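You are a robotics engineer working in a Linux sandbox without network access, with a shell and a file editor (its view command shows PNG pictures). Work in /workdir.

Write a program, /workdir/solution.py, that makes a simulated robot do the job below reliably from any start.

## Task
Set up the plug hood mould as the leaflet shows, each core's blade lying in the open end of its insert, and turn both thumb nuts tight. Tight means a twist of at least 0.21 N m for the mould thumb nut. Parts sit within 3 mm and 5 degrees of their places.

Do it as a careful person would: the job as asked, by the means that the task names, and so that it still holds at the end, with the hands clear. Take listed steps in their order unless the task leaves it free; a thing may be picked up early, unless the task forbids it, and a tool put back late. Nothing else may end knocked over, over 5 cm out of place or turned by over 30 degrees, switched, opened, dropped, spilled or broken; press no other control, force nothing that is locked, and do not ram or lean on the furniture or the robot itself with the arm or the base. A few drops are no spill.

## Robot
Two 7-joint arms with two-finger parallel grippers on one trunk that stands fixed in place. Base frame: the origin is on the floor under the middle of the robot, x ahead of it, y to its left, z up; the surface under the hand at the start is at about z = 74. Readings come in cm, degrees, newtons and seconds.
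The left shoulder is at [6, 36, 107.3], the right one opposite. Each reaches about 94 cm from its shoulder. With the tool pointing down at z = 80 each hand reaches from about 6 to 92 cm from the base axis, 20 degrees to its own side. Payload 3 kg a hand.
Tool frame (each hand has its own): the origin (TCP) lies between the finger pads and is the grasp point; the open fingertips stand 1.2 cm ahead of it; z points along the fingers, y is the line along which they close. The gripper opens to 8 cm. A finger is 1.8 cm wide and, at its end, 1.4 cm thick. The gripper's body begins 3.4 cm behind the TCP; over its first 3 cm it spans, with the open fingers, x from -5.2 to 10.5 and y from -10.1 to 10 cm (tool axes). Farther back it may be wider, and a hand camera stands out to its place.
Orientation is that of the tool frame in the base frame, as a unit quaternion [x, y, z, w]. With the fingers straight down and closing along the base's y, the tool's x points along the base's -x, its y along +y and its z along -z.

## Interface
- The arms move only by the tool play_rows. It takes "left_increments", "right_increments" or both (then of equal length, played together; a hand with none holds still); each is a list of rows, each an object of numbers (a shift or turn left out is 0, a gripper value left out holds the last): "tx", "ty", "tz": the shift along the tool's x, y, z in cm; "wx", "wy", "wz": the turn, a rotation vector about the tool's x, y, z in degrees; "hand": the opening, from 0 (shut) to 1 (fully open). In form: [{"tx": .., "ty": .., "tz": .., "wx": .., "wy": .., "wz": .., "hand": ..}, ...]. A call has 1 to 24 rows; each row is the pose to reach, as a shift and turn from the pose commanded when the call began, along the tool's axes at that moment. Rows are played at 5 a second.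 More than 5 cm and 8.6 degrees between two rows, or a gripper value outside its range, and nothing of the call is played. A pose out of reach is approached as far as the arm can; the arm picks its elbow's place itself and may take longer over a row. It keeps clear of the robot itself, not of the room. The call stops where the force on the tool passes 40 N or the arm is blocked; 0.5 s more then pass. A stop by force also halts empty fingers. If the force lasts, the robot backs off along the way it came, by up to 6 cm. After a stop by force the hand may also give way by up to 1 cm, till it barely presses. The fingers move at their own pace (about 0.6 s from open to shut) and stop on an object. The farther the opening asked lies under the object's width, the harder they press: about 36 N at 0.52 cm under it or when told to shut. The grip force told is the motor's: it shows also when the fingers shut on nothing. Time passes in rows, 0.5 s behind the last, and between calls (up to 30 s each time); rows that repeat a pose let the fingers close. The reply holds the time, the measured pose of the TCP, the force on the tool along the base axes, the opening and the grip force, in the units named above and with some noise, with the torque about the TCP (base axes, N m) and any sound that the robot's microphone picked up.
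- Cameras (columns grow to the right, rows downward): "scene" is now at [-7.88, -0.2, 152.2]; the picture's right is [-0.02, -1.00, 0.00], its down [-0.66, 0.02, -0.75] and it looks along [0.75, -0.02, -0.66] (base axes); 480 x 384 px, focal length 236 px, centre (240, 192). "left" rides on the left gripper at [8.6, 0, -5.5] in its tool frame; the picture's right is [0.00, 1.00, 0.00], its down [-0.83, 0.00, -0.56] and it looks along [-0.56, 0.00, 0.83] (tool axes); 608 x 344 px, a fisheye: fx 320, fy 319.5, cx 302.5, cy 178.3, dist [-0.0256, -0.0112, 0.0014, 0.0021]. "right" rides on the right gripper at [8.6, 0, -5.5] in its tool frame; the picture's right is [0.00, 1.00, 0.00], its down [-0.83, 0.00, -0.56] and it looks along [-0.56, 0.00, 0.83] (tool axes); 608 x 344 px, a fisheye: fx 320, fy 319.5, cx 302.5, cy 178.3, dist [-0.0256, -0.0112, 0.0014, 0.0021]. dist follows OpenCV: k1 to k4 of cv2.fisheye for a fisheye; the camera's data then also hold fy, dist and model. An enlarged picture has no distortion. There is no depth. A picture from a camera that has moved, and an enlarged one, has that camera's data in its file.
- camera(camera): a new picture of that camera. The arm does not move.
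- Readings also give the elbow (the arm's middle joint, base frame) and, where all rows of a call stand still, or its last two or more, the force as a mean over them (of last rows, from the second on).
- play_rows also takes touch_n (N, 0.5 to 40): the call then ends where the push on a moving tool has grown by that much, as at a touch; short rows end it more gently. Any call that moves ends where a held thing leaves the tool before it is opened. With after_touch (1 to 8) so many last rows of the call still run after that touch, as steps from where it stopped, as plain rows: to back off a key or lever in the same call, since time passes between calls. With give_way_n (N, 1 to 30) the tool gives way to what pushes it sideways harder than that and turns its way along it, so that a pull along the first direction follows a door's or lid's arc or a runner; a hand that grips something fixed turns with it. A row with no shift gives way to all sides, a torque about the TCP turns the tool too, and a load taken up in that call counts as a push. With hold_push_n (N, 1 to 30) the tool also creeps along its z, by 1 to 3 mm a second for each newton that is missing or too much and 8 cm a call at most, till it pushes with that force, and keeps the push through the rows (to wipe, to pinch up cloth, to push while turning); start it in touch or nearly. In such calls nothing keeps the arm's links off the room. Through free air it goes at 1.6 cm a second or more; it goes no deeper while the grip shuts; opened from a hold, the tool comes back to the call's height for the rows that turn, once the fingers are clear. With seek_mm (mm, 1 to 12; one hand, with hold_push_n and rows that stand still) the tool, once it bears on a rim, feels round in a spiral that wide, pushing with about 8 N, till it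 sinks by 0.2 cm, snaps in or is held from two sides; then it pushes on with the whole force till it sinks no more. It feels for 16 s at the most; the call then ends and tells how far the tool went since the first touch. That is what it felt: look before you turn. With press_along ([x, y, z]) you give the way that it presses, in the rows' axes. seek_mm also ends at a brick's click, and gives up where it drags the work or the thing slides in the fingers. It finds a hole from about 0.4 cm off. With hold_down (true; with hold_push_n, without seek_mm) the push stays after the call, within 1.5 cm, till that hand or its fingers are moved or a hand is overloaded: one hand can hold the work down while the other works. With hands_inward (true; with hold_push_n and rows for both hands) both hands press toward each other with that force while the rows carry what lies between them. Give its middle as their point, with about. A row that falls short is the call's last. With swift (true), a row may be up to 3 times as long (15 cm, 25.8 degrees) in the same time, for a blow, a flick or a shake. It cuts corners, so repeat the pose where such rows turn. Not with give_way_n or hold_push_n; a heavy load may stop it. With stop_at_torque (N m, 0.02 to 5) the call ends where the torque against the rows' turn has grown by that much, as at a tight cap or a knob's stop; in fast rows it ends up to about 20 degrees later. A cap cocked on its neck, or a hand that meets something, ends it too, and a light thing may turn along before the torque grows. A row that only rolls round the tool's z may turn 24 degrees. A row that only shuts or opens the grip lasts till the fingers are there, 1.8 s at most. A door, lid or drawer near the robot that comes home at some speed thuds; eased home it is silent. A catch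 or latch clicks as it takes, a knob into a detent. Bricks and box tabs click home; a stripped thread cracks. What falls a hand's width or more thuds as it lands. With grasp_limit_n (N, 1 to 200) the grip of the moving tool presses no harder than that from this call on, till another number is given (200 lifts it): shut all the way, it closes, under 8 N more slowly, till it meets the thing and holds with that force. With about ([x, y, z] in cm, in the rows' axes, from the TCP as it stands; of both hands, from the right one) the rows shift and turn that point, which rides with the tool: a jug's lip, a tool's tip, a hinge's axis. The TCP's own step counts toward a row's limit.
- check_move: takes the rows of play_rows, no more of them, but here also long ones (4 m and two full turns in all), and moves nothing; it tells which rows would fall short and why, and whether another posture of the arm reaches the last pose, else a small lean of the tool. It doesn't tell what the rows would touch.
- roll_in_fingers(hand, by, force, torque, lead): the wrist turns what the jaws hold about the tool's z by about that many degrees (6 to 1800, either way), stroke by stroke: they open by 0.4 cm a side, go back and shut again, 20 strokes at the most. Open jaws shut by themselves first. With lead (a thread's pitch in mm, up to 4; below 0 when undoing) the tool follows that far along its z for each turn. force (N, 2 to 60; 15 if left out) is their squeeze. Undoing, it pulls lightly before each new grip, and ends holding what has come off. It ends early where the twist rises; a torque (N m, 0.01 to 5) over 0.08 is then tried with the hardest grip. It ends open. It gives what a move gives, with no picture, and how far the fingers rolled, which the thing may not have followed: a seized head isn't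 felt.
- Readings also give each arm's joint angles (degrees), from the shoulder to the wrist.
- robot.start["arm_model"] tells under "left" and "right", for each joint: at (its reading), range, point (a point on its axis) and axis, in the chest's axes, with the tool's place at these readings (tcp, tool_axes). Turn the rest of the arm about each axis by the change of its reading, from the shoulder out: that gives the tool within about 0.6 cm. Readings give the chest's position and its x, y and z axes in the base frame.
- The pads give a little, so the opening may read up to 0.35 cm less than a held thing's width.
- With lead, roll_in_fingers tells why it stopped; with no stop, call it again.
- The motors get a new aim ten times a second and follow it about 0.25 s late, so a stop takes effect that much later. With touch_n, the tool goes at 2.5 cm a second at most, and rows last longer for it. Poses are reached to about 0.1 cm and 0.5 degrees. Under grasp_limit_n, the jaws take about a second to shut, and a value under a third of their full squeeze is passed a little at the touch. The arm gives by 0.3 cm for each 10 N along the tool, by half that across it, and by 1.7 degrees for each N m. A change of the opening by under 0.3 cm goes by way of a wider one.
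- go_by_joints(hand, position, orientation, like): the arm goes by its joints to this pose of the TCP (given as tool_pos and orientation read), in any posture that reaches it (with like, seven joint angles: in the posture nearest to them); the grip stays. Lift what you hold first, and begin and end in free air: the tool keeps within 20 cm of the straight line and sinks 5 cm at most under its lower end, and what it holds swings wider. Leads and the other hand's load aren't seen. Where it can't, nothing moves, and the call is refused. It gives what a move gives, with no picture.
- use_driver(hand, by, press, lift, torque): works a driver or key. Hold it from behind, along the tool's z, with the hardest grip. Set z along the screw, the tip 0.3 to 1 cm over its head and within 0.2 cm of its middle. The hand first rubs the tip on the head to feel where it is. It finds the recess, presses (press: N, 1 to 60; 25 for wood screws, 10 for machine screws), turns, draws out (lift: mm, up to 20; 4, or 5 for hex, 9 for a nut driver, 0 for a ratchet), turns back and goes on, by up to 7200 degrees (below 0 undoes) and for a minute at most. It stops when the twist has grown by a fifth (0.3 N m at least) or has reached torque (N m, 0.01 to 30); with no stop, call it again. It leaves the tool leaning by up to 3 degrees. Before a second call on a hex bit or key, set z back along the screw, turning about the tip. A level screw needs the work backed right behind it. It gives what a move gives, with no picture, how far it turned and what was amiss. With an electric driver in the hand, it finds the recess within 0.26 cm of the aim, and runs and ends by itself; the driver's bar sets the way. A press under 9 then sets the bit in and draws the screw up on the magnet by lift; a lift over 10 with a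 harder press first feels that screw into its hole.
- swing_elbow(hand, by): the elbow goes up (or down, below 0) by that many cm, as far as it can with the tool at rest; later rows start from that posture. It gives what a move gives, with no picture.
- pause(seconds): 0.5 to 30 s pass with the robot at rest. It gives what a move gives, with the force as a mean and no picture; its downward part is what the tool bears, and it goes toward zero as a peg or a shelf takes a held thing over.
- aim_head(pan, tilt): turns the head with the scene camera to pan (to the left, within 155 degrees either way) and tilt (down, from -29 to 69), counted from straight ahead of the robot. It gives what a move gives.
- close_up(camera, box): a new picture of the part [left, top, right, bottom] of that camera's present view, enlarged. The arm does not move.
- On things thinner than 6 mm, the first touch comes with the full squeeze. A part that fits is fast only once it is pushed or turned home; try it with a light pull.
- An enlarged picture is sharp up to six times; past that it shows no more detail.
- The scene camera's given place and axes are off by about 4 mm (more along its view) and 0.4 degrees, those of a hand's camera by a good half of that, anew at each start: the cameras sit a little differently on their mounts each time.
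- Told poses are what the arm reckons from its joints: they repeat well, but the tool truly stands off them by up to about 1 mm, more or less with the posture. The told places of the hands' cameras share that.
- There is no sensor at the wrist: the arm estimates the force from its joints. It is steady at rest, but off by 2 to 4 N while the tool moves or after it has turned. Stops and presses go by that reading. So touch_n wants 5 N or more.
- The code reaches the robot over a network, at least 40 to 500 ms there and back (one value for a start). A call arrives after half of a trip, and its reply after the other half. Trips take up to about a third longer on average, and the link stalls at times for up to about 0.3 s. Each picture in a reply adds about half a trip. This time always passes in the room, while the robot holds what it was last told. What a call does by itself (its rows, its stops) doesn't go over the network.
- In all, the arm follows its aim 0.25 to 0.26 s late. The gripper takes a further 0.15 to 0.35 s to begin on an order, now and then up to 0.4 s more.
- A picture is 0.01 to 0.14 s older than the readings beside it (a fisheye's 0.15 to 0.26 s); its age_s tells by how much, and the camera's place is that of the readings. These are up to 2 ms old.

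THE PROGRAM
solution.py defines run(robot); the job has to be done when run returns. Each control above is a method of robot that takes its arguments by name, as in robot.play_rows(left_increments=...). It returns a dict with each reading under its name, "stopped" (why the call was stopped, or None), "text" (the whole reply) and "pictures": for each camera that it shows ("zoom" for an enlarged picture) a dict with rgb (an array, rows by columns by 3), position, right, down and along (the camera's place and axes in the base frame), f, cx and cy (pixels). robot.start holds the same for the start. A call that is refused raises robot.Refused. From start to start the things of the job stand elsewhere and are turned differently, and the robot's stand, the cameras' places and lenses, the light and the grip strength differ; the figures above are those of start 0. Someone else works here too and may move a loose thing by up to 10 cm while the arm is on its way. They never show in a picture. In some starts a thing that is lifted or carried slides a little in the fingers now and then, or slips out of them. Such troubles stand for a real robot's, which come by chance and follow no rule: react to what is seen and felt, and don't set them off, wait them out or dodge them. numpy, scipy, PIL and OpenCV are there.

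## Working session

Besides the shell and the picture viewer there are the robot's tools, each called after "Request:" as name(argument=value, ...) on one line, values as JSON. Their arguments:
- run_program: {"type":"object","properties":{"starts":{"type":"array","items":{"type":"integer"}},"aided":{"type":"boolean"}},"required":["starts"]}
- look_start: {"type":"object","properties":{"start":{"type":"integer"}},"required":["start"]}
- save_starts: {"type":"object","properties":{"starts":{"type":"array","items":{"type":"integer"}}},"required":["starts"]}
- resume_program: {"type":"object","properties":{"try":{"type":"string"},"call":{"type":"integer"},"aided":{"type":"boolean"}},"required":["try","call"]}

Start 0 reads:
time_s: 0.0
left_tool_pos: [46.47, 29.64, 99.85]
left_orientation: [0.001, 1.0, 0.0, 0.0]
left_contact_force: [0.0, 0.0, 0.0]
left_wrist_torque: [0.0, 0.0, 0.0]
left_gripper_width: 8.0
left_gripper_force: 0.1
left_joint angles: [4.1, -18.2, 4.9, 149.8, 2.1, 48.4, 7.3]
left_elbow: [3.9, 35.39, 139.89]
right_tool_pos: [54.44, -8.97, 100.24]
right_orientation: [0.001, 1.0, 0.0, 0.0]
right_contact_force: [0.0, 0.0, 0.0]
right_wrist_torque: [0.0, 0.0, 0.0]
right_gripper_width: 8.0
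right_gripper_force: 0.1
right_joint angles: [24.5, 5.6, 4.8, 122.2, -0.6, 52.2, 29.6]
right_elbow: [16.0, -30.7, 137.99]
chest position: [0.01, -0.01, 107.28]
chest axes: [[1.0, 0.0, 0.0], [0.0, 1.0, 0.0], [0.0, 0.0, 1.0]]
head pan, tilt: [-1.4, 41.0]
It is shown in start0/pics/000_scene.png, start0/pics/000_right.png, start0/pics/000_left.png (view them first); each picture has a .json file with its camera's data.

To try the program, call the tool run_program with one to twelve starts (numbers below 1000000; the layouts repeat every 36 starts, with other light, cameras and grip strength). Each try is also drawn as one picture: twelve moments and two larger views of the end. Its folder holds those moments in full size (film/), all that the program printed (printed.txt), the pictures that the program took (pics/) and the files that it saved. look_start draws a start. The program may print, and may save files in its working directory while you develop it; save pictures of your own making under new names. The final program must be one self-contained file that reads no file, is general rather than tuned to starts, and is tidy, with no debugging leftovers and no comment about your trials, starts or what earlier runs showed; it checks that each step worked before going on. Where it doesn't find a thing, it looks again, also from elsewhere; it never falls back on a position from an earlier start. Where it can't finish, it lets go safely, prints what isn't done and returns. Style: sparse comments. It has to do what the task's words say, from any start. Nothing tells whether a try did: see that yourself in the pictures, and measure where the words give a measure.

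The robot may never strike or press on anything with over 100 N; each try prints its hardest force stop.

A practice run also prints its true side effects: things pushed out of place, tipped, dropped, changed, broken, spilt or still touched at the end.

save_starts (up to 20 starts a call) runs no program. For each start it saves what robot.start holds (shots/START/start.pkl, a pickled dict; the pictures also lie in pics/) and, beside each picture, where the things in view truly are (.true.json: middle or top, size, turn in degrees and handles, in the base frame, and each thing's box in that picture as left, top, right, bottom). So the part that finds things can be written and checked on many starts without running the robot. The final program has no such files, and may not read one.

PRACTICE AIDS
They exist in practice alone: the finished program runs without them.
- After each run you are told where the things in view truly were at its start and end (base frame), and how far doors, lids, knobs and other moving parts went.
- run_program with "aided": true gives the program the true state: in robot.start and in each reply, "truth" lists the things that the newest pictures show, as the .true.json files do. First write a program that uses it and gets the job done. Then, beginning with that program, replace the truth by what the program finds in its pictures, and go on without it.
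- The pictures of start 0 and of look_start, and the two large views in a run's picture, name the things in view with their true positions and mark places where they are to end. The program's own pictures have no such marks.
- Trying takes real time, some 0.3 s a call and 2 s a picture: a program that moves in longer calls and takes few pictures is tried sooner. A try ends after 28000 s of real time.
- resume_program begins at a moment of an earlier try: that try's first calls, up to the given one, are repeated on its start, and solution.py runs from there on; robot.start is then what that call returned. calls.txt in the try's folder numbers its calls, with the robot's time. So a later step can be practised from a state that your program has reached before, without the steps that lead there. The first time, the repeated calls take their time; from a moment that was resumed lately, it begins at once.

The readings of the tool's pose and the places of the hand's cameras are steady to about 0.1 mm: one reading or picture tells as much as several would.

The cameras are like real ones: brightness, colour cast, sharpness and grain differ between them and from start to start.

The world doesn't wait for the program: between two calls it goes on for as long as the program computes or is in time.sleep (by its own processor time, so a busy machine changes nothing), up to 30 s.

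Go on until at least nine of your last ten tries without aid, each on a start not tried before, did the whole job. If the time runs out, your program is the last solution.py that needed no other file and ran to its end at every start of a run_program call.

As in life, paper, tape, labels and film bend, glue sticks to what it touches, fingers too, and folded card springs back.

```bash
cd /workdir; ls -laR . | head -50; cat start0/pics/*.json; nproc; python3 -c "import cv2,scipy,numpy;print(cv2.__version__,scipy.__version__,numpy.__version__)"
```

```text
.:
total 16
drwxr-xr-x  4 agent agent 4096 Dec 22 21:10 .
drwxr-xr-x 22 root  root  4096 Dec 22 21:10 ..
drwxr-xr-x  2 agent agent 4096 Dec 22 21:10 pics
drwxr-xr-x  3 agent agent 4096 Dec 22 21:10 start0

./pics:
total 8
drwxr-xr-x 2 agent agent 4096 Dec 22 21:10 .
drwxr-xr-x 4 agent agent 4096 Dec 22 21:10 ..

./start0:
total 12
drwxr-xr-x 3 agent agent 4096 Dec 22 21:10 .
drwxr-xr-x 4 agent agent 4096 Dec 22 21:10 ..
drwxr-xr-x 2 agent agent 4096 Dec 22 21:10 pics

./start0/pics:
total 896
drwxr-xr-x 2 agent agent   4096 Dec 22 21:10 .
drwxr-xr-x 3 agent agent   4096 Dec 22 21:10 ..
-rw-r--r-- 1 agent agent    271 Jan  1  1970 000_left.json
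-rw-r--r-- 1 agent agent 292734 Jan  1  1970 000_left.png
-rw-r--r-- 1 agent agent    270 Jan  1  1970 000_right.json
-rw-r--r-- 1 agent agent 298039 Jan  1  1970 000_right.png
-rw-r--r-- 1 agent agent    194 Jan  1  1970 000_scene.json
-rw-r--r-- 1 agent agent 302954 Jan  1  1970 000_scene.png
{"position": [37.93, 29.58, 105.22], "right": [0.0006, 1.0, 0.0001], "down": [0.8273, -0.0006, 0.5619], "along": [0.5619, -0.0001, -0.8273], "f": 320.0, "cx": 302.5, "cy": 178.3, "fy": 319.5, "dist": [-0.0256, -0.0112, 0.0014, 0.0021], "model": "fisheye", "age_s": 0.238}{"position": [45.89, -8.96, 105.77], "right": [0.001, 1.0, 0.0004], "down": [0.8272, -0.0011, 0.5618], "along": [0.5618, -0.0001, -0.8272], "f": 320.0, "cx": 302.5, "cy": 178.3, "fy": 319.5, "dist": [-0.0256, -0.0112, 0.0014, 0.0021], "model": "fisheye", "age_s": 0.202}{"position": [-7.88, -0.2, 152.2], "right": [-0.0238, -0.9997, 0.0], "down": [-0.6557, 0.0156, -0.7548], "along": [0.7546, -0.018, -0.6559], "f": 236.0, "cx": 240.0, "cy": 192.0, "age_s": 0.018}2
4.12.0 1.16.1 2.3.5
```

View /workdir/start0/pics/000_scene.png

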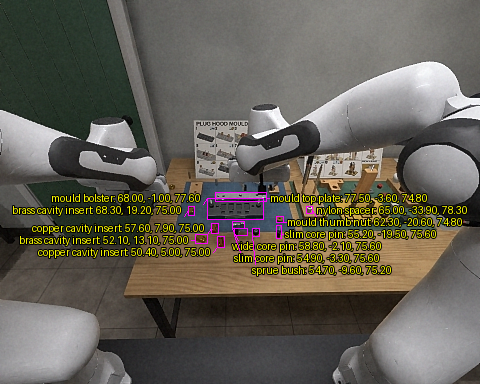

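View /workdir/start0/pics/000_right.png

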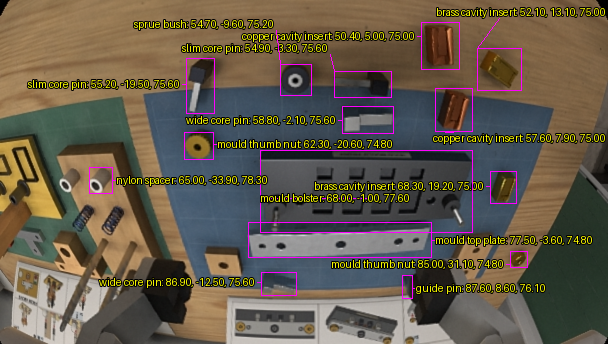

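View /workdir/start0/pics/000_left.png

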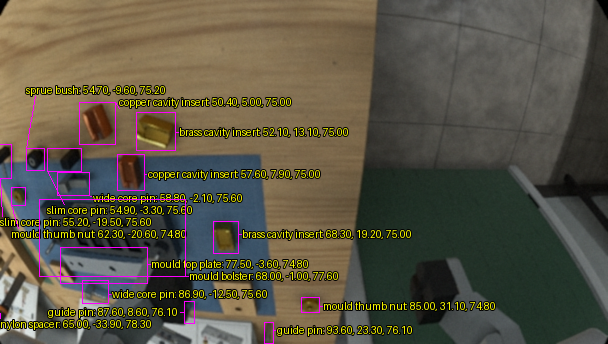

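Request:
save_starts(starts=[0,1,2,3,4,5,6,7,8,9,10,11,12,13,14,15,16,17,18,19])

```text
shots/0: start.pkl, pics/000_scene.true.json, pics/000_right.true.json, pics/000_left.true.json
shots/1: start.pkl, pics/000_scene.true.json, pics/000_right.true.json, pics/000_left.true.json
shots/2: start.pkl, pics/000_scene.true.json, pics/000_right.true.json, pics/000_left.true.json
shots/3: start.pkl, pics/000_scene.true.json, pics/000_right.true.json, pics/000_left.true.json
shots/4: start.pkl, pics/000_scene.true.json, pics/000_right.true.json, pics/000_left.true.json
shots/5: start.pkl, pics/000_scene.true.json, pics/000_right.true.json, pics/000_left.true.json
shots/6: start.pkl, pics/000_scene.true.json, pics/000_right.true.json, pics/000_left.true.json
shots/7: start.pkl, pics/000_scene.true.json, pics/000_right.true.json, pics/000_left.true.json
shots/8: start.pkl, pics/000_scene.true.json, pics/000_right.true.json, pics/000_left.true.json
shots/9: start.pkl, pics/000_scene.true.json, pics/000_right.true.json, pics/000_left.true.json
shots/10: start.pkl, pics/000_scene.true.json, pics/000_right.true.json, pics/000_left.true.json
shots/11: start.pkl, pics/000_scene.true.json, pics/000_right.true.json, pics/000_left.true.json
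shots/12: start.pkl, pics/000_scene.true.json, pics/000_right.true.json, pics/000_left.true.json
shots/13: start.pkl, pics/000_scene.true.json, pics/000_right.true.json, pics/000_left.true.json
shots/14: start.pkl, pics/000_scene.true.json, pics/000_right.true.json, pics/000_left.true.json
shots/15: start.pkl, pics/000_scene.true.json, pics/000_right.true.json, pics/000_left.true.json
shots/16: start.pkl, pics/000_scene.true.json, pics/000_right.true.json, pics/000_left.true.json
shots/17: start.pkl, pics/000_scene.true.json, pics/000_right.true.json, pics/000_left.true.json
shots/18: start.pkl, pics/000_scene.true.json, pics/000_right.true.json, pics/000_left.true.json
shots/19: start.pkl, pics/000_scene.true.json, pics/000_right.true.json, pics/000_left.true.json
```

Request:
look_start(start=0)

```text
time_s: 0.0
left_tool_pos: [46.47, 29.64, 99.85]
left_orientation: [0.001, 1.0, 0.0, 0.0]
left_contact_force: [0.0, 0.0, 0.0]
left_wrist_torque: [0.0, 0.0, 0.0]
left_gripper_width: 8.0
left_gripper_force: 0.1
left_joint angles: [4.1, -18.2, 4.9, 149.8, 2.1, 48.4, 7.3]
left_elbow: [3.9, 35.39, 139.89]
right_tool_pos: [54.44, -8.97, 100.24]
right_orientation: [0.001, 1.0, 0.0, 0.0]
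right_contact_force: [0.0, 0.0, 0.0]
right_wrist_torque: [0.0, 0.0, 0.0]
right_gripper_width: 8.0
right_gripper_force: 0.1
right_joint angles: [24.5, 5.6, 4.8, 122.2, -0.6, 52.2, 29.6]
right_elbow: [16.0, -30.7, 137.99]
chest position: [0.01, -0.01, 107.28]
chest axes: [[1.0, 0.0, 0.0], [0.0, 1.0, 0.0], [0.0, 0.0, 1.0]]
head pan, tilt: [-1.4, 41.0]
pictures: runs/002_start0/pics/000_scene.png, runs/002_start0/pics/000_right.png, runs/002_start0/pics/000_left.png
```

```bash
cd /workdir; cat shots/0/pics/000_scene.true.json; echo; cat shots/0/pics/000_right.true.json; echo;  cat shots/0/pics/000_left.true.json; python3 -c "
import pickle
d=pickle.load(open('shots/0/start.pkl','rb'))
for k,v in d.items():
    if k=='pictures':
        for c,p in v.items(): print(c,{a:(b if a!='rgb' else b.shape) for a,b in p.items()})
    else: print(k,repr(v))
"
```

```text
{"time_s": 0.0, "things": [{"name": "brass cavity insert", "centre": [52.1, 13.1, 75.0], "size": [2.4, 4.0, 2.0], "yaw": 157.0, "tilt": 0, "foot_top_z": [74.0, 76.0], "box": [195, 234, 207, 243]}, {"name": "wide core pin", "centre": [58.8, -2.1, 75.6], "size": [1.6, 5.2, 3.2], "yaw": 3.0, "tilt": 0, "foot_top_z": [74.0, 77.2], "box": [232, 221, 244, 228]}, {"name": "copper cavity insert", "centre": [57.6, 7.9, 75.0], "size": [2.4, 4.0, 2.0], "yaw": -95.0, "tilt": 0, "foot_top_z": [74.0, 76.0], "box": [211, 223, 218, 233]}, {"name": "slim core pin", "centre": [54.9, -3.3, 75.6], "size": [1.6, 5.2, 3.2], "yaw": 177.0, "tilt": 0, "foot_top_z": [74.0, 77.2], "box": [234, 228, 247, 235]}, {"name": "copper cavity insert", "centre": [50.4, 5.0, 75.0], "size": [2.4, 4.0, 2.0], "yaw": -80.0, "tilt": 0, "foot_top_z": [74.0, 76.0], "box": [217, 236, 224, 247]}, {"name": "slim core pin", "centre": [55.2, -19.5, 75.6], "size": [1.6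, 5.2, 3.2], "yaw": -109.0, "tilt": 0, "foot_top_z": [74.0, 77.2], "box": [276, 225, 281, 238]}, {"name": "brass cavity insert", "centre": [68.3, 19.2, 75.0], "size": [2.4, 4.0, 2.0], "yaw": -88.0, "tilt": 0, "foot_top_z": [74.0, 76.0], "box": [188, 206, 194, 215]}, {"name": "wide core pin", "centre": [86.9, -12.5, 75.6], "size": [1.6, 5.2, 3.2], "yaw": -20.0, "tilt": 0, "foot_top_z": [74.0, 77.2]}, {"name": "guide pin", "centre": [87.6, 8.6, 76.1], "size": [1.2, 1.2, 4.2], "yaw": -31.0, "tilt": 0, "foot_top_z": [74.0, 78.2]}, {"name": "guide pin", "centre": [93.6, 23.3, 76.1], "size": [1.2, 1.2, 4.2], "yaw": -84.0, "tilt": 0, "foot_top_z": [74.0, 78.2]}, {"name": "mould top plate", "centre": [77.5, -3.6, 74.8], "size": [25.0, 4.4, 1.6], "yaw": -88.0, "tilt": 0, "foot_top_z": [74.0, 75.6], "box": [215, 192, 266, 201]}, {"name": "sprue bush", "centre": [54.7, -9.6, 75.2], "size": [2.8, 2.8, 2.5], "yaw": -174.0, "tilt": 0, "foot_top_z": [74.0, 76.5], "box": [252, 228, 259, 236]}, {"name": "mould thumb nut", "centre": [85.0, 31.1, 74.8], "size": [3.0, 3.0, 1.6], "yaw": -171.0, "tilt": 0, "foot_top_z": [74.0, 75.6]}, {"name": "mould thumb nut", "centre": [62.3, -20.6, 74.8], "size": [3.0, 3.0, 1.6], "yaw": -65.0, "tilt": 0, "foot_top_z": [74.0, 75.6], "box": [276, 216, 283, 222]}, {"name": "mould bolster", "centre": [68.0, -1.0, 77.6], "size": [25.0, 9.0, 7.2], "yaw": -90.0, "tilt": 0, "foot_top_z": [74.0, 81.2], "box": [207, 198, 263, 219]}, {"name": "nylon spacer", "centre": [65.0, -33.9, 78.3], "size": [2.1, 2.1, 2.6], "yaw": -90.0, "tilt": 0, "foot_top_z": [77.0, 79.6], "box": [306, 206, 312, 213]}]}
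{"time_s": 0.0, "things": [{"name": "brass cavity insert", "centre": [52.1, 13.1, 75.0], "size": [2.4, 4.0, 2.0], "yaw": 157.0, "tilt": 0, "foot_top_z": [74.0, 76.0], "box": [477, 48, 521, 90]}, {"name": "wide core pin", "centre": [58.8, -2.1, 75.6], "size": [1.6, 5.2, 3.2], "yaw": 3.0, "tilt": 0, "foot_top_z": [74.0, 77.2], "box": [342, 106, 393, 133]}, {"name": "copper cavity insert", "centre": [57.6, 7.9, 75.0], "size": [2.4, 4.0, 2.0], "yaw": -95.0, "tilt": 0, "foot_top_z": [74.0, 76.0], "box": [435, 88, 472, 131]}, {"name": "slim core pin", "centre": [54.9, -3.3, 75.6], "size": [1.6, 5.2, 3.2], "yaw": 177.0, "tilt": 0, "foot_top_z": [74.0, 77.2], "box": [334, 71, 391, 97]}, {"name": "copper cavity insert", "centre": [50.4, 5.0, 75.0], "size": [2.4, 4.0, 2.0], "yaw": -80.0, "tilt": 0, "foot_top_z": [74.0, 76.0], "box": [421, 22, 459, 69]}, {"name": "slim core pin", "centre": [55.2, -19.5, 75.6], "size": [1.6, 5.2, 3.2], "yaw": -109.0, "tilt": 0, "foot_top_z": [74.0, 77.2], "box": [186, 58, 214, 113]}, {"name": "brass cavity insert", "centre": [68.3, 19.2, 75.0], "size": [2.4, 4.0, 2.0], "yaw": -88.0, "tilt": 0, "foot_top_z": [74.0, 76.0], "box": [490, 171, 516, 203]}, {"name": "wide core pin", "centre": [86.9, -12.5, 75.6], "size": [1.6, 5.2, 3.2], "yaw": -20.0, "tilt": 0, "foot_top_z": [74.0, 77.2], "box": [261, 272, 296, 295]}, {"name": "guide pin", "centre": [87.6, 8.6, 76.1], "size": [1.2, 1.2, 4.2], "yaw": -31.0, "tilt": 0, "foot_top_z": [74.0, 78.2], "box": [402, 275, 412, 298]}, {"name": "guide pin", "centre": [93.6, 23.3, 76.1], "size": [1.2, 1.2, 4.2], "yaw": -84.0, "tilt": 0, "foot_top_z": [74.0, 78.2]}, {"name": "mould top plate", "centre": [77.5, -3.6, 74.8], "size": [25.0, 4.4, 1.6], "yaw": -88.0, "tilt": 0, "foot_top_z": [74.0, 75.6], "box": [248, 222,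 431, 257]}, {"name": "sprue bush", "centre": [54.7, -9.6, 75.2], "size": [2.8, 2.8, 2.5], "yaw": -174.0, "tilt": 0, "foot_top_z": [74.0, 76.5], "box": [280, 64, 311, 95]}, {"name": "mould thumb nut", "centre": [85.0, 31.1, 74.8], "size": [3.0, 3.0, 1.6], "yaw": -171.0, "tilt": 0, "foot_top_z": [74.0, 75.6], "box": [510, 251, 527, 267]}, {"name": "mould thumb nut", "centre": [62.3, -20.6, 74.8], "size": [3.0, 3.0, 1.6], "yaw": -65.0, "tilt": 0, "foot_top_z": [74.0, 75.6], "box": [184, 132, 213, 159]}, {"name": "mould bolster", "centre": [68.0, -1.0, 77.6], "size": [25.0, 9.0, 7.2], "yaw": -90.0, "tilt": 0, "foot_top_z": [74.0, 81.2], "box": [260, 150, 472, 232]}, {"name": "nylon spacer", "centre": [65.0, -33.9, 78.3], "size": [2.1, 2.1, 2.6], "yaw": -90.0, "tilt": 0, "foot_top_z": [77.0, 79.6], "box": [89, 167, 112, 193]}]}
{"time_s": 0.0, "things": [{"name": "brass cavity insert", "centre": [52.1, 13.1, 75.0], "size": [2.4, 4.0, 2.0], "yaw": 157.0, "tilt": 0, "foot_top_z": [74.0, 76.0], "box": [136, 112, 175, 150]}, {"name": "wide core pin", "centre": [58.8, -2.1, 75.6], "size": [1.6, 5.2, 3.2], "yaw": 3.0, "tilt": 0, "foot_top_z": [74.0, 77.2], "box": [57, 172, 89, 195]}, {"name": "copper cavity insert", "centre": [57.6, 7.9, 75.0], "size": [2.4, 4.0, 2.0], "yaw": -95.0, "tilt": 0, "foot_top_z": [74.0, 76.0], "box": [117, 154, 144, 190]}, {"name": "slim core pin", "centre": [54.9, -3.3, 75.6], "size": [1.6, 5.2, 3.2], "yaw": 177.0, "tilt": 0, "foot_top_z": [74.0, 77.2], "box": [47, 148, 81, 171]}, {"name": "copper cavity insert", "centre": [50.4, 5.0, 75.0], "size": [2.4, 4.0, 2.0], "yaw": -80.0, "tilt": 0, "foot_top_z": [74.0, 76.0], "box": [79, 102, 115, 144]}, {"name": "slim core pin", "centre": [55.2, -19.5, 75.6], "size": [1.6, 5.2, 3.2], "yaw": -109.0, "tilt": 0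, "foot_top_z": [74.0, 77.2], "box": [-7, 144, 11, 178]}, {"name": "brass cavity insert", "centre": [68.3, 19.2, 75.0], "size": [2.4, 4.0, 2.0], "yaw": -88.0, "tilt": 0, "foot_top_z": [74.0, 76.0], "box": [213, 221, 238, 253]}, {"name": "wide core pin", "centre": [86.9, -12.5, 75.6], "size": [1.6, 5.2, 3.2], "yaw": -20.0, "tilt": 0, "foot_top_z": [74.0, 77.2], "box": [82, 280, 108, 303]}, {"name": "guide pin", "centre": [87.6, 8.6, 76.1], "size": [1.2, 1.2, 4.2], "yaw": -31.0, "tilt": 0, "foot_top_z": [74.0, 78.2], "box": [184, 301, 194, 323]}, {"name": "guide pin", "centre": [93.6, 23.3, 76.1], "size": [1.2, 1.2, 4.2], "yaw": -84.0, "tilt": 0, "foot_top_z": [74.0, 78.2], "box": [264, 322, 273, 343]}, {"name": "mould top plate", "centre": [77.5, -3.6, 74.8], "size": [25.0, 4.4, 1.6], "yaw": -88.0, "tilt": 0, "foot_top_z": [74.0, 75.6], "box": [60, 247, 147, 283]}, {"name": "sprue bush", "centre": [54.7, -9.6, 75.2], "size": [2.8, 2.8, 2.5], "yaw": -174.0, "tilt": 0, "foot_top_z": [74.0, 76.5], "box": [26, 148, 44, 170]}, {"name": "mould thumb nut", "centre": [85.0, 31.1, 74.8], "size": [3.0, 3.0, 1.6], "yaw": -171.0, "tilt": 0, "foot_top_z": [74.0, 75.6], "box": [301, 297, 319, 312]}, {"name": "mould thumb nut", "centre": [62.3, -20.6, 74.8], "size": [3.0, 3.0, 1.6], "yaw": -65.0, "tilt": 0, "foot_top_z": [74.0, 75.6], "box": [11, 187, 25, 205]}, {"name": "mould bolster", "centre": [68.0, -1.0, 77.6], "size": [25.0, 9.0, 7.2], "yaw": -90.0, "tilt": 0, "foot_top_z": [74.0, 81.2], "box": [39, 199, 185, 276]}, {"name": "nylon spacer", "centre": [65.0, -33.9, 78.3], "size": [2.1, 2.1, 2.6], "yaw": -90.0, "tilt": 0, "foot_top_z": [77.0, 79.6], "box": [-23, 205, -9, 224]}]}stopped None
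text 'time_s: 0.0\nleft_tool_pos: [46.47, 29.64, 99.85]\nleft_orientation: [0.001, 1.0, 0.0, 0.0]\nleft_contact_force: [0.0, 0.0, 0.0]\nleft_wrist_torque: [0.0, 0.0, 0.0]\nleft_gripper_width: 8.0\nleft_gripper_force: 0.1\nleft_joint angles: [4.1, -18.2, 4.9, 149.8, 2.1, 48.4, 7.3]\nleft_elbow: [3.9, 35.39, 139.89]\nright_tool_pos: [54.44, -8.97, 100.24]\nright_orientation: [0.001, 1.0, 0.0, 0.0]\nright_contact_force: [0.0, 0.0, 0.0]\nright_wrist_torque: [0.0, 0.0, 0.0]\nright_gripper_width: 8.0\nright_gripper_force: 0.1\nright_joint angles: [24.5, 5.6, 4.8, 122.2, -0.6, 52.2, 29.6]\nright_elbow: [16.0, -30.7, 137.99]\nchest position: [0.01, -0.01, 107.28]\nchest axes: [[1.0, 0.0, 0.0], [0.0, 1.0, 0.0], [0.0, 0.0, 1.0]]\nhead pan, tilt: [-1.4, 41.0]'
time_s 0.0
left_tool_pos [46.47, 29.64, 99.85]
left_orientation [0.001, 1.0, 0.0, 0.0]
left_contact_force [0.0, 0.0, 0.0]
left_wrist_torque [0.0, 0.0, 0.0]
left_gripper_width 8.0
left_gripper_force 0.1
left_joint angles [4.1, -18.2, 4.9, 149.8, 2.1, 48.4, 7.3]
left_elbow [3.9, 35.39, 139.89]
right_tool_pos [54.44, -8.97, 100.24]
right_orientation [0.001, 1.0, 0.0, 0.0]
right_contact_force [0.0, 0.0, 0.0]
right_wrist_torque [0.0, 0.0, 0.0]
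right_gripper_width 8.0
right_gripper_force 0.1
right_joint angles [24.5, 5.6, 4.8, 122.2, -0.6, 52.2, 29.6]
right_elbow [16.0, -30.7, 137.99]
chest position [0.01, -0.01, 107.28]
chest axes [[1.0, 0.0, 0.0], [0.0, 1.0, 0.0], [0.0, 0.0, 1.0]]
head pan, tilt [-1.4, 41.0]
scene {'position': array([ -7.88,  -0.2 , 152.2 ]), 'right': array([-0.0238, -0.9997,  0.    ]), 'down': array([-0.6557,  0.0156, -0.7548]), 'along': array([ 0.7546, -0.018 , -0.6559]), 'f': 236.0, 'cx': 240.0, 'cy': 192.0, 'age_s': 0.018, 'rgb': (384, 480, 3)}
right {'position': array([ 45.89,  -8.96, 105.77]), 'right': array([1.e-03, 1.e+00, 4.e-04]), 'down': array([ 0.8272, -0.0011,  0.5618]), 'along': array([ 5.618e-01, -1.000e-04, -8.272e-01]), 'f': 320.0, 'cx': 302.5, 'cy': 178.3, 'fy': 319.5, 'dist': array([-0.0256, -0.0112,  0.0014,  0.0021]), 'model': 'fisheye', 'age_s': 0.202, 'rgb': (344, 608, 3)}
left {'position': array([ 37.93,  29.58, 105.22]), 'right': array([6.e-04, 1.e+00, 1.e-04]), 'down': array([ 8.273e-01, -6.000e-04,  5.619e-01]), 'along': array([ 5.619e-01, -1.000e-04, -8.273e-01]), 'f': 320.0, 'cx': 302.5, 'cy': 178.3, 'fy': 319.5, 'dist': array([-0.0256, -0.0112,  0.0014,  0.0021]), 'model': 'fisheye', 'age_s': 0.238, 'rgb': (344, 608, 3)}
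arm_model {'left': {'at': [4.08, -18.23, 4.9, 149.8, 2.06, 48.41, 7.31], 'range': [[-164.0, 164.0], [-99.0, 99.0], [-164.0, 164.0], [6.0, 174.0], [-164.0, 164.0], [-33.0, 179.0], [-209.0, 119.0]], 'point': [[6.0, 36.0, 0.0], [6.0, 36.0, 0.0], [-3.86, 36.7, 30.01], [3.88, 35.45, 32.59], [37.74, 30.77, 13.25], [37.74, 30.77, 13.25], [46.47, 29.64, 2.55]], 'axis': [[0.0, 0.0, -1.0], [0.0711, 0.9975, 0.0], [0.3121, -0.0223, -0.9498], [0.1518, 0.9881, 0.0267], [-0.7415, 0.0959, 0.664], [0.1282, 0.9918, -0.0002], [0.0003, 0.0002, 1.0]], 'slides': [False, False, False, False, False, False, False], 'tcp': [46.46, 29.63, -7.45], 'tool_axes': [[-1.0, 0.0009, 0.0003], [0.0009, 1.0, -0.0002], [-0.0003, -0.0002, -1.0]]}, 'right': {'at': [24.49, 5.57, 4.75, 122.24, -0.57, 52.2, 29.65], 'range': [[-164.0, 164.0], [-99.0, 99.0], [-164.0, 164.0], [6.0, 174.0], [-164.0, 164.0], [-33.0, 179.0], [-209.0, 119.0]], 'point': [[6.0, -36.0, 0.0], [6.0, -36.0, 0.0], [8.79, -34.73, 31.45], [15.96, -30.71, 30.65], [46.79, -13.31, 13.64], [46.79, -13.31, 13.64], [54.44, -8.97, 2.94]], 'axis': [[0.0, 0.0, 1.0], [-0.4146, 0.91, 0.0], [0.0884, 0.0403, 0.9953], [-0.4881, 0.8727, 0.008], [0.6873, 0.3901, -0.6128], [-0.4935, 0.8698, 0.0001], [0.0, 0.0002, -1.0]], 'slides': [False, False, False, False, False, False, False], 'tcp': [54.44, -8.97, -7.06], 'tool_axes': [[-1.0, 0.0014, 0.0], [0.0014, 1.0, 0.0002], [0.0, 0.0002, -1.0]]}}
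```

Request:
save_starts(starts=[20,21,22,23,24,25,26,27,28,29,30,31,32,33,34,35,36,37,72,73])

```text
shots/20: start.pkl, pics/000_scene.true.json, pics/000_right.true.json, pics/000_left.true.json
shots/21: start.pkl, pics/000_scene.true.json, pics/000_right.true.json, pics/000_left.true.json
shots/22: start.pkl, pics/000_scene.true.json, pics/000_right.true.json, pics/000_left.true.json
shots/23: start.pkl, pics/000_scene.true.json, pics/000_right.true.json, pics/000_left.true.json
shots/24: start.pkl, pics/000_scene.true.json, pics/000_right.true.json, pics/000_left.true.json
shots/25: start.pkl, pics/000_scene.true.json, pics/000_right.true.json, pics/000_left.true.json
shots/26: start.pkl, pics/000_scene.true.json, pics/000_right.true.json, pics/000_left.true.json
shots/27: start.pkl, pics/000_scene.true.json, pics/000_right.true.json, pics/000_left.true.json
shots/28: start.pkl, pics/000_scene.true.json, pics/000_right.true.json, pics/000_left.true.json
shots/29: start.pkl, pics/000_scene.true.json, pics/000_right.true.json, pics/000_left.true.json
shots/30: start.pkl, pics/000_scene.true.json, pics/000_right.true.json, pics/000_left.true.json
shots/31: start.pkl, pics/000_scene.true.json, pics/000_right.true.json, pics/000_left.true.json
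shots/32: start.pkl, pics/000_scene.true.json, pics/000_right.true.json, pics/000_left.true.json
shots/33: start.pkl, pics/000_scene.true.json, pics/000_right.true.json, pics/000_left.true.json
shots/34: start.pkl, pics/000_scene.true.json, pics/000_right.true.json, pics/000_left.true.json
shots/35: start.pkl, pics/000_scene.true.json, pics/000_right.true.json, pics/000_left.true.json
shots/36: start.pkl, pics/000_scene.true.json, pics/000_right.true.json, pics/000_left.true.json
shots/37: start.pkl, pics/000_scene.true.json, pics/000_right.true.json, pics/000_left.true.json
shots/72: start.pkl, pics/000_scene.true.json, pics/000_right.true.json, pics/000_left.true.json
shots/73: start.pkl, pics/000_scene.true.json, pics/000_right.true.json, pics/000_left.true.json
```

```bash
cd /workdir; cat > solution.py <<'EOF'
import numpy as np, pickle
from scipy.spatial.transform import Rotation as R
def run(robot):
    print(robot.start.keys())
    print(robot.start.get('truth'))
    r=robot.go_by_joints(hand='right',position=[40,-45,105],orientation=[0,1,0,0])
    print(r['text'])
    r=robot.go_by_joints(hand='left',position=[40,45,105],orientation=[0,1,0,0])
    print(r['text'])
    r=robot.camera(camera='scene'); print(r.keys(), r['text'])
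    for box in ([185,112,265,176],[180,115,260,190],[160,160,320,270],[290,120,390,200],[170,170,250,234],[230,170,310,234]):
        r=robot.close_up(camera='scene',box=box)
        print(r['text']); print({k:(v if k!='rgb' else v.shape) for k,v in r['pictures']['zoom'].items()})
    print(r.get('truth'))
EOF
```

```text
(no output)
```

Request:
run_program(starts=[0], aided=true)

```text
start 0: the program ran to its end; ended at 4 s after 9 calls; force stops 0; side effects: none; picture: runs/004_start0/film.png
truly, at the start (base frame, cm): brass cavity insert middle [52.1, 13.1, 75.0], turned 157.0 degrees; wide core pin middle [58.8, -2.1, 75.6], turned 3.0 degrees; copper cavity insert middle [57.6, 7.9, 75.0], turned -95.0 degrees; slim core pin middle [54.9, -3.3, 75.6], turned 177.0 degrees; copper cavity insert middle [50.4, 5.0, 75.0], turned -80.0 degrees; slim core pin middle [55.2, -19.5, 75.6], turned -109.0 degrees; brass cavity insert middle [68.3, 19.2, 75.0], turned -88.0 degrees; wide core pin middle [86.9, -12.5, 75.6], turned -20.0 degrees; guide pin middle [87.6, 8.6, 76.1], turned -31.0 degrees; guide pin middle [93.6, 23.3, 76.1], turned -84.0 degrees; mould top plate middle [77.5, -3.6, 74.8], turned -88.0 degrees; sprue bush middle [54.7, -9.6, 75.2], turned -174.0 degrees; mould thumb nut middle [85.0, 31.1, 74.8], turned -171.0 degrees; mould thumb nut middle [62.3, -20.6, 74.8], turned -65.0 degrees; mould bolster middle [68.0, -1.0, 77.6], turned -90.0 degrees; nylon spacer middle [65.0, -33.9, 78.3], turned -90.0 degrees
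truly, at the end (base frame, cm): brass cavity insert middle [52.1, 13.1, 75.0], turned 157.0 degrees; wide core pin middle [58.8, -2.1, 75.6], turned 3.0 degrees; copper cavity insert middle [57.6, 7.9, 75.0], turned -95.0 degrees; slim core pin middle [54.9, -3.3, 75.6], turned 177.0 degrees; copper cavity insert middle [50.4, 5.0, 75.0], turned -80.0 degrees; slim core pin middle [55.2, -19.5, 75.6], turned -109.0 degrees; brass cavity insert middle [68.3, 19.2, 75.0], turned -88.0 degrees; wide core pin middle [86.9, -12.5, 75.6], turned -20.0 degrees; guide pin middle [87.6, 8.6, 76.1], turned -31.0 degrees; guide pin middle [93.6, 23.3, 76.1], turned -84.0 degrees; mould top plate middle [77.5, -3.6, 74.8], turned -88.0 degrees; sprue bush middle [54.7, -9.6, 75.2], turned -174.0 degrees; mould thumb nut middle [85.0, 31.1, 74.8], turned -171.0 degrees; mould thumb nut middle [62.3, -20.6, 74.8], turned -65.0 degrees; nylon spacer middle [65.0, -39.5, 78.3], turned -90.0 degrees; nylon spacer middle [65.0, -33.9, 78.3], turned -90.0 degrees
384, 480, 3)}
6.00 times; it has an f, cx and cy of its own
{'position': array([ -7.88,  -0.2 , 152.2 ]), 'right': array([-0.0238, -0.9997,  0.    ]), 'down': array([-0.6557,  0.0156, -0.7548]), 'along': array([ 0.7546, -0.018 , -0.6559]), 'f': 1415.8, 'cx': 60.0, 'cy': 132.0, 'age_s': 0.026, 'rgb': (384, 480, 3)}
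[{'name': 'brass cavity insert', 'centre': [52.1, 13.1, 75.0], 'size': [2.4, 4.0, 2.0], 'yaw': 157.0, 'tilt': 0, 'foot_top_z': [74.0, 76.0]}, {'name': 'wide core pin', 'centre': [58.8, -2.1, 75.6], 'size': [1.6, 5.2, 3.2], 'yaw': 3.0, 'tilt': 0, 'foot_top_z': [74.0, 77.2]}, {'name': 'copper cavity insert', 'centre': [57.6, 7.9, 75.0], 'size': [2.4, 4.0, 2.0], 'yaw': -95.0, 'tilt': 0, 'foot_top_z': [74.0, 76.0]}, {'name': 'slim core pin', 'centre': [54.9, -3.3, 75.6], 'size': [1.6, 5.2, 3.2], 'yaw': 177.0, 'tilt': 0, 'foot_top_z': [74.0, 77.2]}, {'name': 'copper cavity insert', 'centre': [50.4, 5.0, 75.0], 'size': [2.4, 4.0, 2.0], 'yaw': -80.0, 'tilt': 0, 'foot_top_z': [74.0, 76.0]}, {'name': 'slim core pin', 'centre': [55.2, -19.5, 75.6], 'size': [1.6, 5.2, 3.2], 'yaw': -109.0, 'tilt': 0, 'foot_top_z': [74.0, 77.2]}, {'name': 'brass cavity insert', 'centre': [68.3, 19.2, 75.0], 'size': [2.4, 4.0, 2.0], 'yaw': -88.0, 'tilt': 0, 'foot_top_z': [74.0, 76.0]}, {'name': 'wide core pin', 'centre': [86.9, -12.5, 75.6], 'size': [1.6, 5.2, 3.2], 'yaw': -20.0, 'tilt': 0, 'foot_top_z': [74.0, 77.2]}, {'name': 'guide pin', 'centre': [87.6, 8.6, 76.1], 'size': [1.2, 1.2, 4.2], 'yaw': -31.0, 'tilt': 0, 'foot_top_z': [74.0, 78.2]}, {'name': 'guide pin', 'centre': [93.6, 23.3, 76.1], 'size': [1.2, 1.2, 4.2], 'yaw': -84.0, 'tilt': 0, 'foot_top_z': [74.0, 78.2]}, {'name': 'mould top plate', 'centre': [77.5, -3.6, 74.8], 'size': [25.0, 4.4, 1.6], 'yaw': -88.0, 'tilt': 0, 'foot_top_z': [74.0, 75.6]}, {'name': 'sprue bush', 'centre': [54.7, -9.6, 75.2], 'size': [2.8, 2.8, 2.5], 'yaw': -174.0, 'tilt': 0, 'foot_top_z': [74.0, 76.5]}, {'name': 'mould thumb nut', 'centre': [85.0, 31.1, 74.8], 'size': [3.0, 3.0, 1.6], 'yaw': -171.0, 'tilt': 0, 'foot_top_z': [74.0, 75.6]}, {'name': 'mould thumb nut',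 'centre': [62.3, -20.6, 74.8], 'size': [3.0, 3.0, 1.6], 'yaw': -65.0, 'tilt': 0, 'foot_top_z': [74.0, 75.6]}, {'name': 'nylon spacer', 'centre': [65.0, -39.5, 78.3], 'size': [2.1, 2.1, 2.6], 'yaw': -90.0, 'tilt': 0, 'foot_top_z': [77.0, 79.6]}, {'name': 'nylon spacer', 'centre': [65.0, -33.9, 78.3], 'size': [2.1, 2.1, 2.6], 'yaw': -90.0, 'tilt': 0, 'foot_top_z': [77.0, 79.6]}]
```

```bash
cd /workdir; ls -R runs/004_start0; cat runs/004_start0/calls.txt; cut -c1-400 runs/004_start0/printed.txt | head -70
```

```text
runs/004_start0:
calls.txt
film
film.png
pics
printed.txt
solution.py

runs/004_start0/film:
00_0s.png
01_0s.png
02_0s.png
03_3s.png
04_3s.png
05_3s.png
06_3s.png
07_3s.png
08_3s.png
09_4s.png
10_4s.png
11_4s.png

runs/004_start0/pics:
000_left.json
000_left.png
000_right.json
000_right.png
000_scene.json
000_scene.png
003_scene.json
003_scene.png
004_zoom.json
004_zoom.png
005_zoom.json
005_zoom.png
006_zoom.json
006_zoom.png
007_zoom.json
007_zoom.png
008_zoom.json
008_zoom.png
009_zoom.json
009_zoom.png
1 2.0 s go_by_joints
2 3.3 s go_by_joints
3 3.4 s camera
4 3.5 s close_up
5 3.7 s close_up
6 3.8 s close_up
7 4.0 s close_up
8 4.1 s close_up
9 4.3 s close_up
dict_keys(['stopped', 'text', 'time_s', 'left_tool_pos', 'left_orientation', 'left_contact_force', 'left_wrist_torque', 'left_gripper_width', 'left_gripper_force', 'left_joint angles', 'left_elbow', 'right_tool_pos', 'right_orientation', 'right_contact_force', 'right_wrist_torque', 'right_gripper_width', 'right_gripper_force', 'right_joint angles', 'right_elbow', 'chest position', 'chest axes', 'h
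[{'name': 'brass cavity insert', 'centre': [52.1, 13.1, 75.0], 'size': [2.4, 4.0, 2.0], 'yaw': 157.0, 'tilt': 0, 'foot_top_z': [74.0, 76.0]}, {'name': 'wide core pin', 'centre': [58.8, -2.1, 75.6], 'size': [1.6, 5.2, 3.2], 'yaw': 3.0, 'tilt': 0, 'foot_top_z': [74.0, 77.2]}, {'name': 'copper cavity insert', 'centre': [57.6, 7.9, 75.0], 'size': [2.4, 4.0, 2.0], 'yaw': -95.0, 'tilt': 0, 'foot_top_z':
time_s: 2.0
left_tool_pos: [46.47, 29.61, 99.85]
left_orientation: [0.001, 1.0, 0.0, 0.0]
left_contact_force: [0.3, -0.5, 1.6]
left_wrist_torque: [0.16, 0.1, -0.11]
left_gripper_width: 8.0
left_gripper_force: 0.1
left_joint angles: [4.1, -18.2, 4.9, 149.8, 2.1, 48.4, 7.3]
left_elbow: [3.9, 35.39, 139.89]
right_tool_pos: [40.0, -45.02, 105.05]
right_orientation: [0.0, 1.0, 0.0, 0.0]
right_contact_force: [0.1, 2.5, -0.4]
right_wrist_torque: [-0.14, -0.1, 0.12]
right_gripper_width: 8.0
right_gripper_force: 0.1
right_joint angles: [-7.5, -34.4, -7.1, 154.5, -4.6, 59.7, -11.0]
right_elbow: [-5.08, -35.61, 138.01]
chest position: [-0.0, -0.01, 107.28]
chest axes: [[1.0, -0.0002, 0.0], [0.0002, 1.0, 0.0], [0.0, 0.0, 1.0]]
head pan, tilt: [-1.4, 41.0]
time_s: 3.3
left_tool_pos: [39.99, 44.98, 105.01]
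left_orientation: [-0.002, 1.0, -0.002, 0.001]
left_contact_force: [0.1, -0.4, 0.7]
left_wrist_torque: [0.15, -0.13, -0.22]
left_gripper_width: 8.0
left_gripper_force: 0.1
left_joint angles: [-6.1, -34.5, -8.4, 154.6, -5.3, 59.7, -10.2]
left_elbow: [-5.3, 36.0, 138.01]
right_tool_pos: [40.01, -44.98, 105.02]
right_orientation: [-0.001, 1.0, 0.0, -0.001]
right_contact_force: [-1.7, 2.1, 0.0]
right_wrist_torque: [-0.25, -0.35, 0.1]
right_gripper_width: 8.0
right_gripper_force: 0.0
right_joint angles: [-7.5, -34.4, -7.0, 154.6, -4.6, 59.7, -11.0]
right_elbow: [-5.08, -35.61, 138.01]
chest position: [0.01, -0.01, 107.28]
chest axes: [[1.0, 0.0002, 0.0], [-0.0002, 1.0, 0.0], [0.0, 0.0, 1.0]]
head pan, tilt: [-1.4, 41.0]
dict_keys(['stopped', 'text', 'taken', 'truth', 'pictures']) taken
6.00 times; it has an f, cx and cy of its own
{'position': array([ -7.89,  -0.2 , 152.2 ]), 'right': array([-0.0237, -0.9997,  0.    ]), 'down': array([-0.6557,  0.0155, -0.7549]), 'along': array([ 0.7547, -0.0179, -0.6559]), 'f': 1415.8, 'cx': 330.0, 'cy': 480.0, 'age_s': 0.02, 'rgb': (384, 480, 3)}
5.12 times; it has an f, cx and cy of its own
{'position': array([ -7.88,  -0.2 , 152.2 ]), 'right': array([-0.0237, -0.9997,  0.    ]), 'down': array([-0.6557,  0.0156, -0.7548]), 'along': array([ 0.7546, -0.0179, -0.6559]), 'f': 1208.2, 'cx': 342.4, 'cy': 394.2, 'age_s': 0.027, 'rgb': (384, 480, 3)}
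3.00 times; it has an f, cx and cy of its own
{'position': array([ -7.88,  -0.2 , 152.2 ]), 'right': array([-0.0237, -0.9997,  0.    ]), 'down': array([-0.6557,  0.0156, -0.7548]), 'along': array([ 0.7546, -0.0179, -0.6559]), 'f': 707.9, 'cx': 240.0, 'cy': 123.0, 'age_s': 0.044, 'rgb': (384, 480, 3)}
4.80 times; it has an f, cx and cy of its own
{'position': array([ -7.88,  -0.2 , 152.2 ]), 'right': array([-0.0238, -0.9997,  0.    ]), 'down': array([-0.6557,  0.0156, -0.7548]), 'along': array([ 0.7546, -0.0179, -0.6559]), 'f': 1132.7, 'cx': -240.0, 'cy': 345.6, 'age_s': 0.037, 'rgb': (384, 480, 3)}
6.00 times; it has an f, cx and cy of its own
{'position': array([ -7.88,  -0.2 , 152.2 ]), 'right': array([-0.0238, -0.9997,  0.    ]), 'down': array([-0.6557,  0.0156, -0.7548]), 'along': array([ 0.7546, -0.018 , -0.6559]), 'f': 1415.8, 'cx': 420.0, 'cy': 132.0, 'age_s': 0.043, 'rgb': (384, 480, 3)}
6.00 times; it has an f, cx and cy of its own
{'position': array([ -7.88,  -0.2 , 152.2 ]), 'right': array([-0.0238, -0.9997,  0.    ]), 'down': array([-0.6557,  0.0156, -0.7548]), 'along': array([ 0.7546, -0.018 , -0.6559]), 'f': 1415.8, 'cx': 60.0, 'cy': 132.0, 'age_s': 0.026, 'rgb': (384, 480, 3)}
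[{'name': 'brass cavity insert', 'centre': [52.1, 13.1, 75.0], 'size': [2.4, 4.0, 2.0], 'yaw': 157.0, 'tilt': 0, 'foot_top_z': [74.0, 76.0]}, {'name': 'wide core pin', 'centre': [58.8, -2.1, 75.6], 'size': [1.6, 5.2, 3.2], 'yaw': 3.0, 'tilt': 0, 'foot_top_z': [74.0, 77.2]}, {'name': 'copper cavity insert', 'centre': [57.6, 7.9, 75.0], 'size': [2.4, 4.0, 2.0], 'yaw': -95.0, 'tilt': 0, 'foot_top_z':
```

View /workdir/runs/004_start0/film.png

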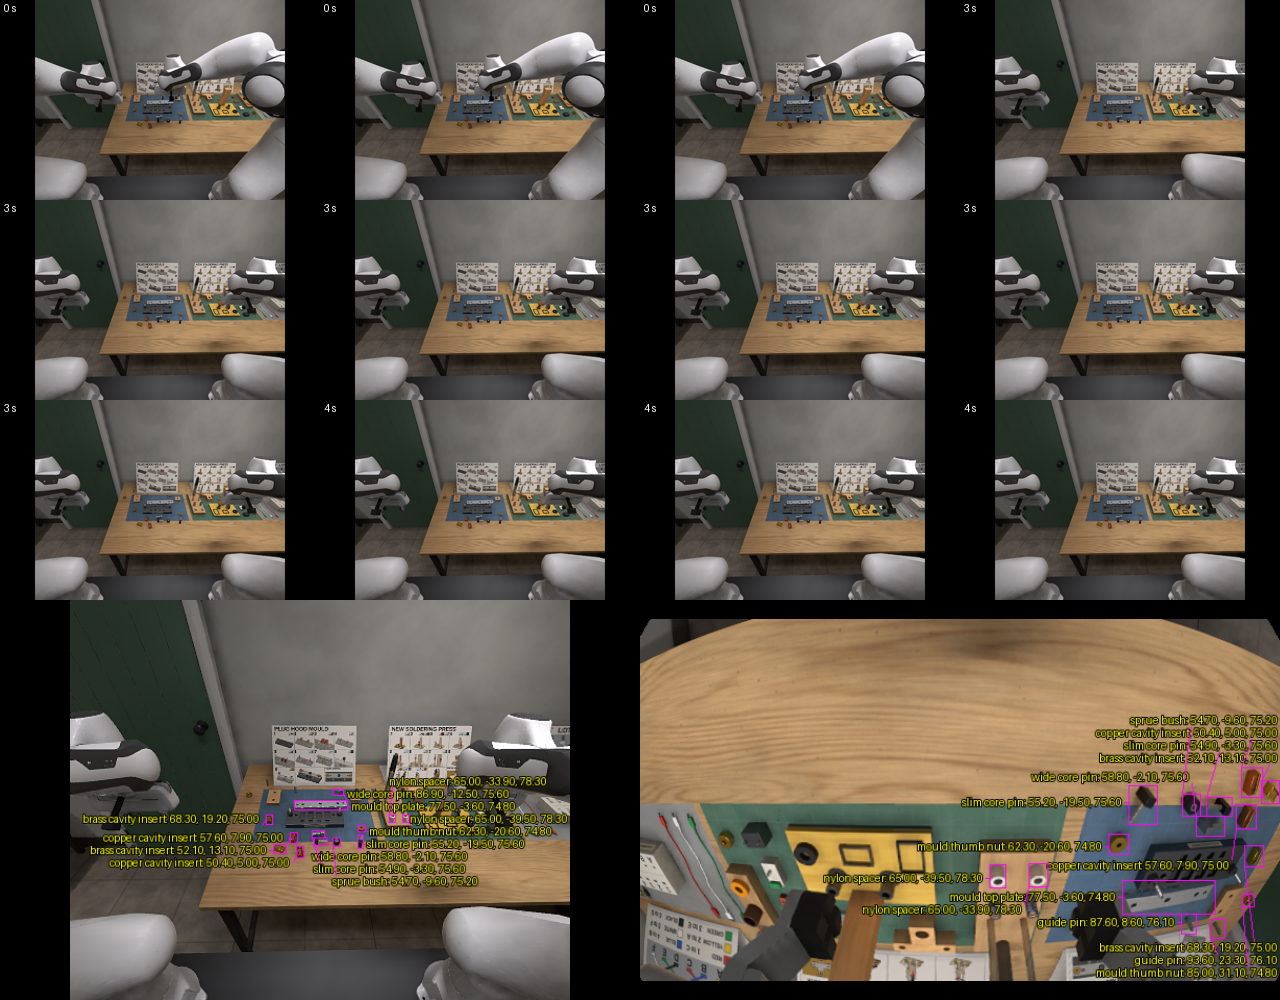

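```bash
cd /workdir; mkdir -p tools tmp; cat > tools/mont.py <<'EOF'
import sys, cv2, numpy as np
def mont(ims, cols, scale=1.0):
    ims=[cv2.resize(i,None,fx=scale,fy=scale,interpolation=cv2.INTER_CUBIC if scale>1 else cv2.INTER_AREA) if scale!=1 else i for i in ims]
    h=max(i.shape[0] for i in ims); w=max(i.shape[1] for i in ims)
    rows=(len(ims)+cols-1)//cols
    out=np.zeros((rows*h,cols*w,3),np.uint8)
    for k,i in enumerate(ims):
        out[k//cols*h:k//cols*h+i.shape[0],k%cols*w:k%cols*w+i.shape[1]]=i
    return out
if __name__=='__main__':
    out,cols,scale=sys.argv[1],int(sys.argv[2]),float(sys.argv[3])
    cv2.imwrite(out,mont([cv2.imread(f) for f in sys.argv[4:]],cols,scale))
EOF
P=runs/004_start0/pics; python3 tools/mont.py tmp/a.png 2 1.6 $P/004_zoom.png $P/006_zoom.png $P/008_zoom.png $P/009_zoom.png
```

```text
(no output)
```

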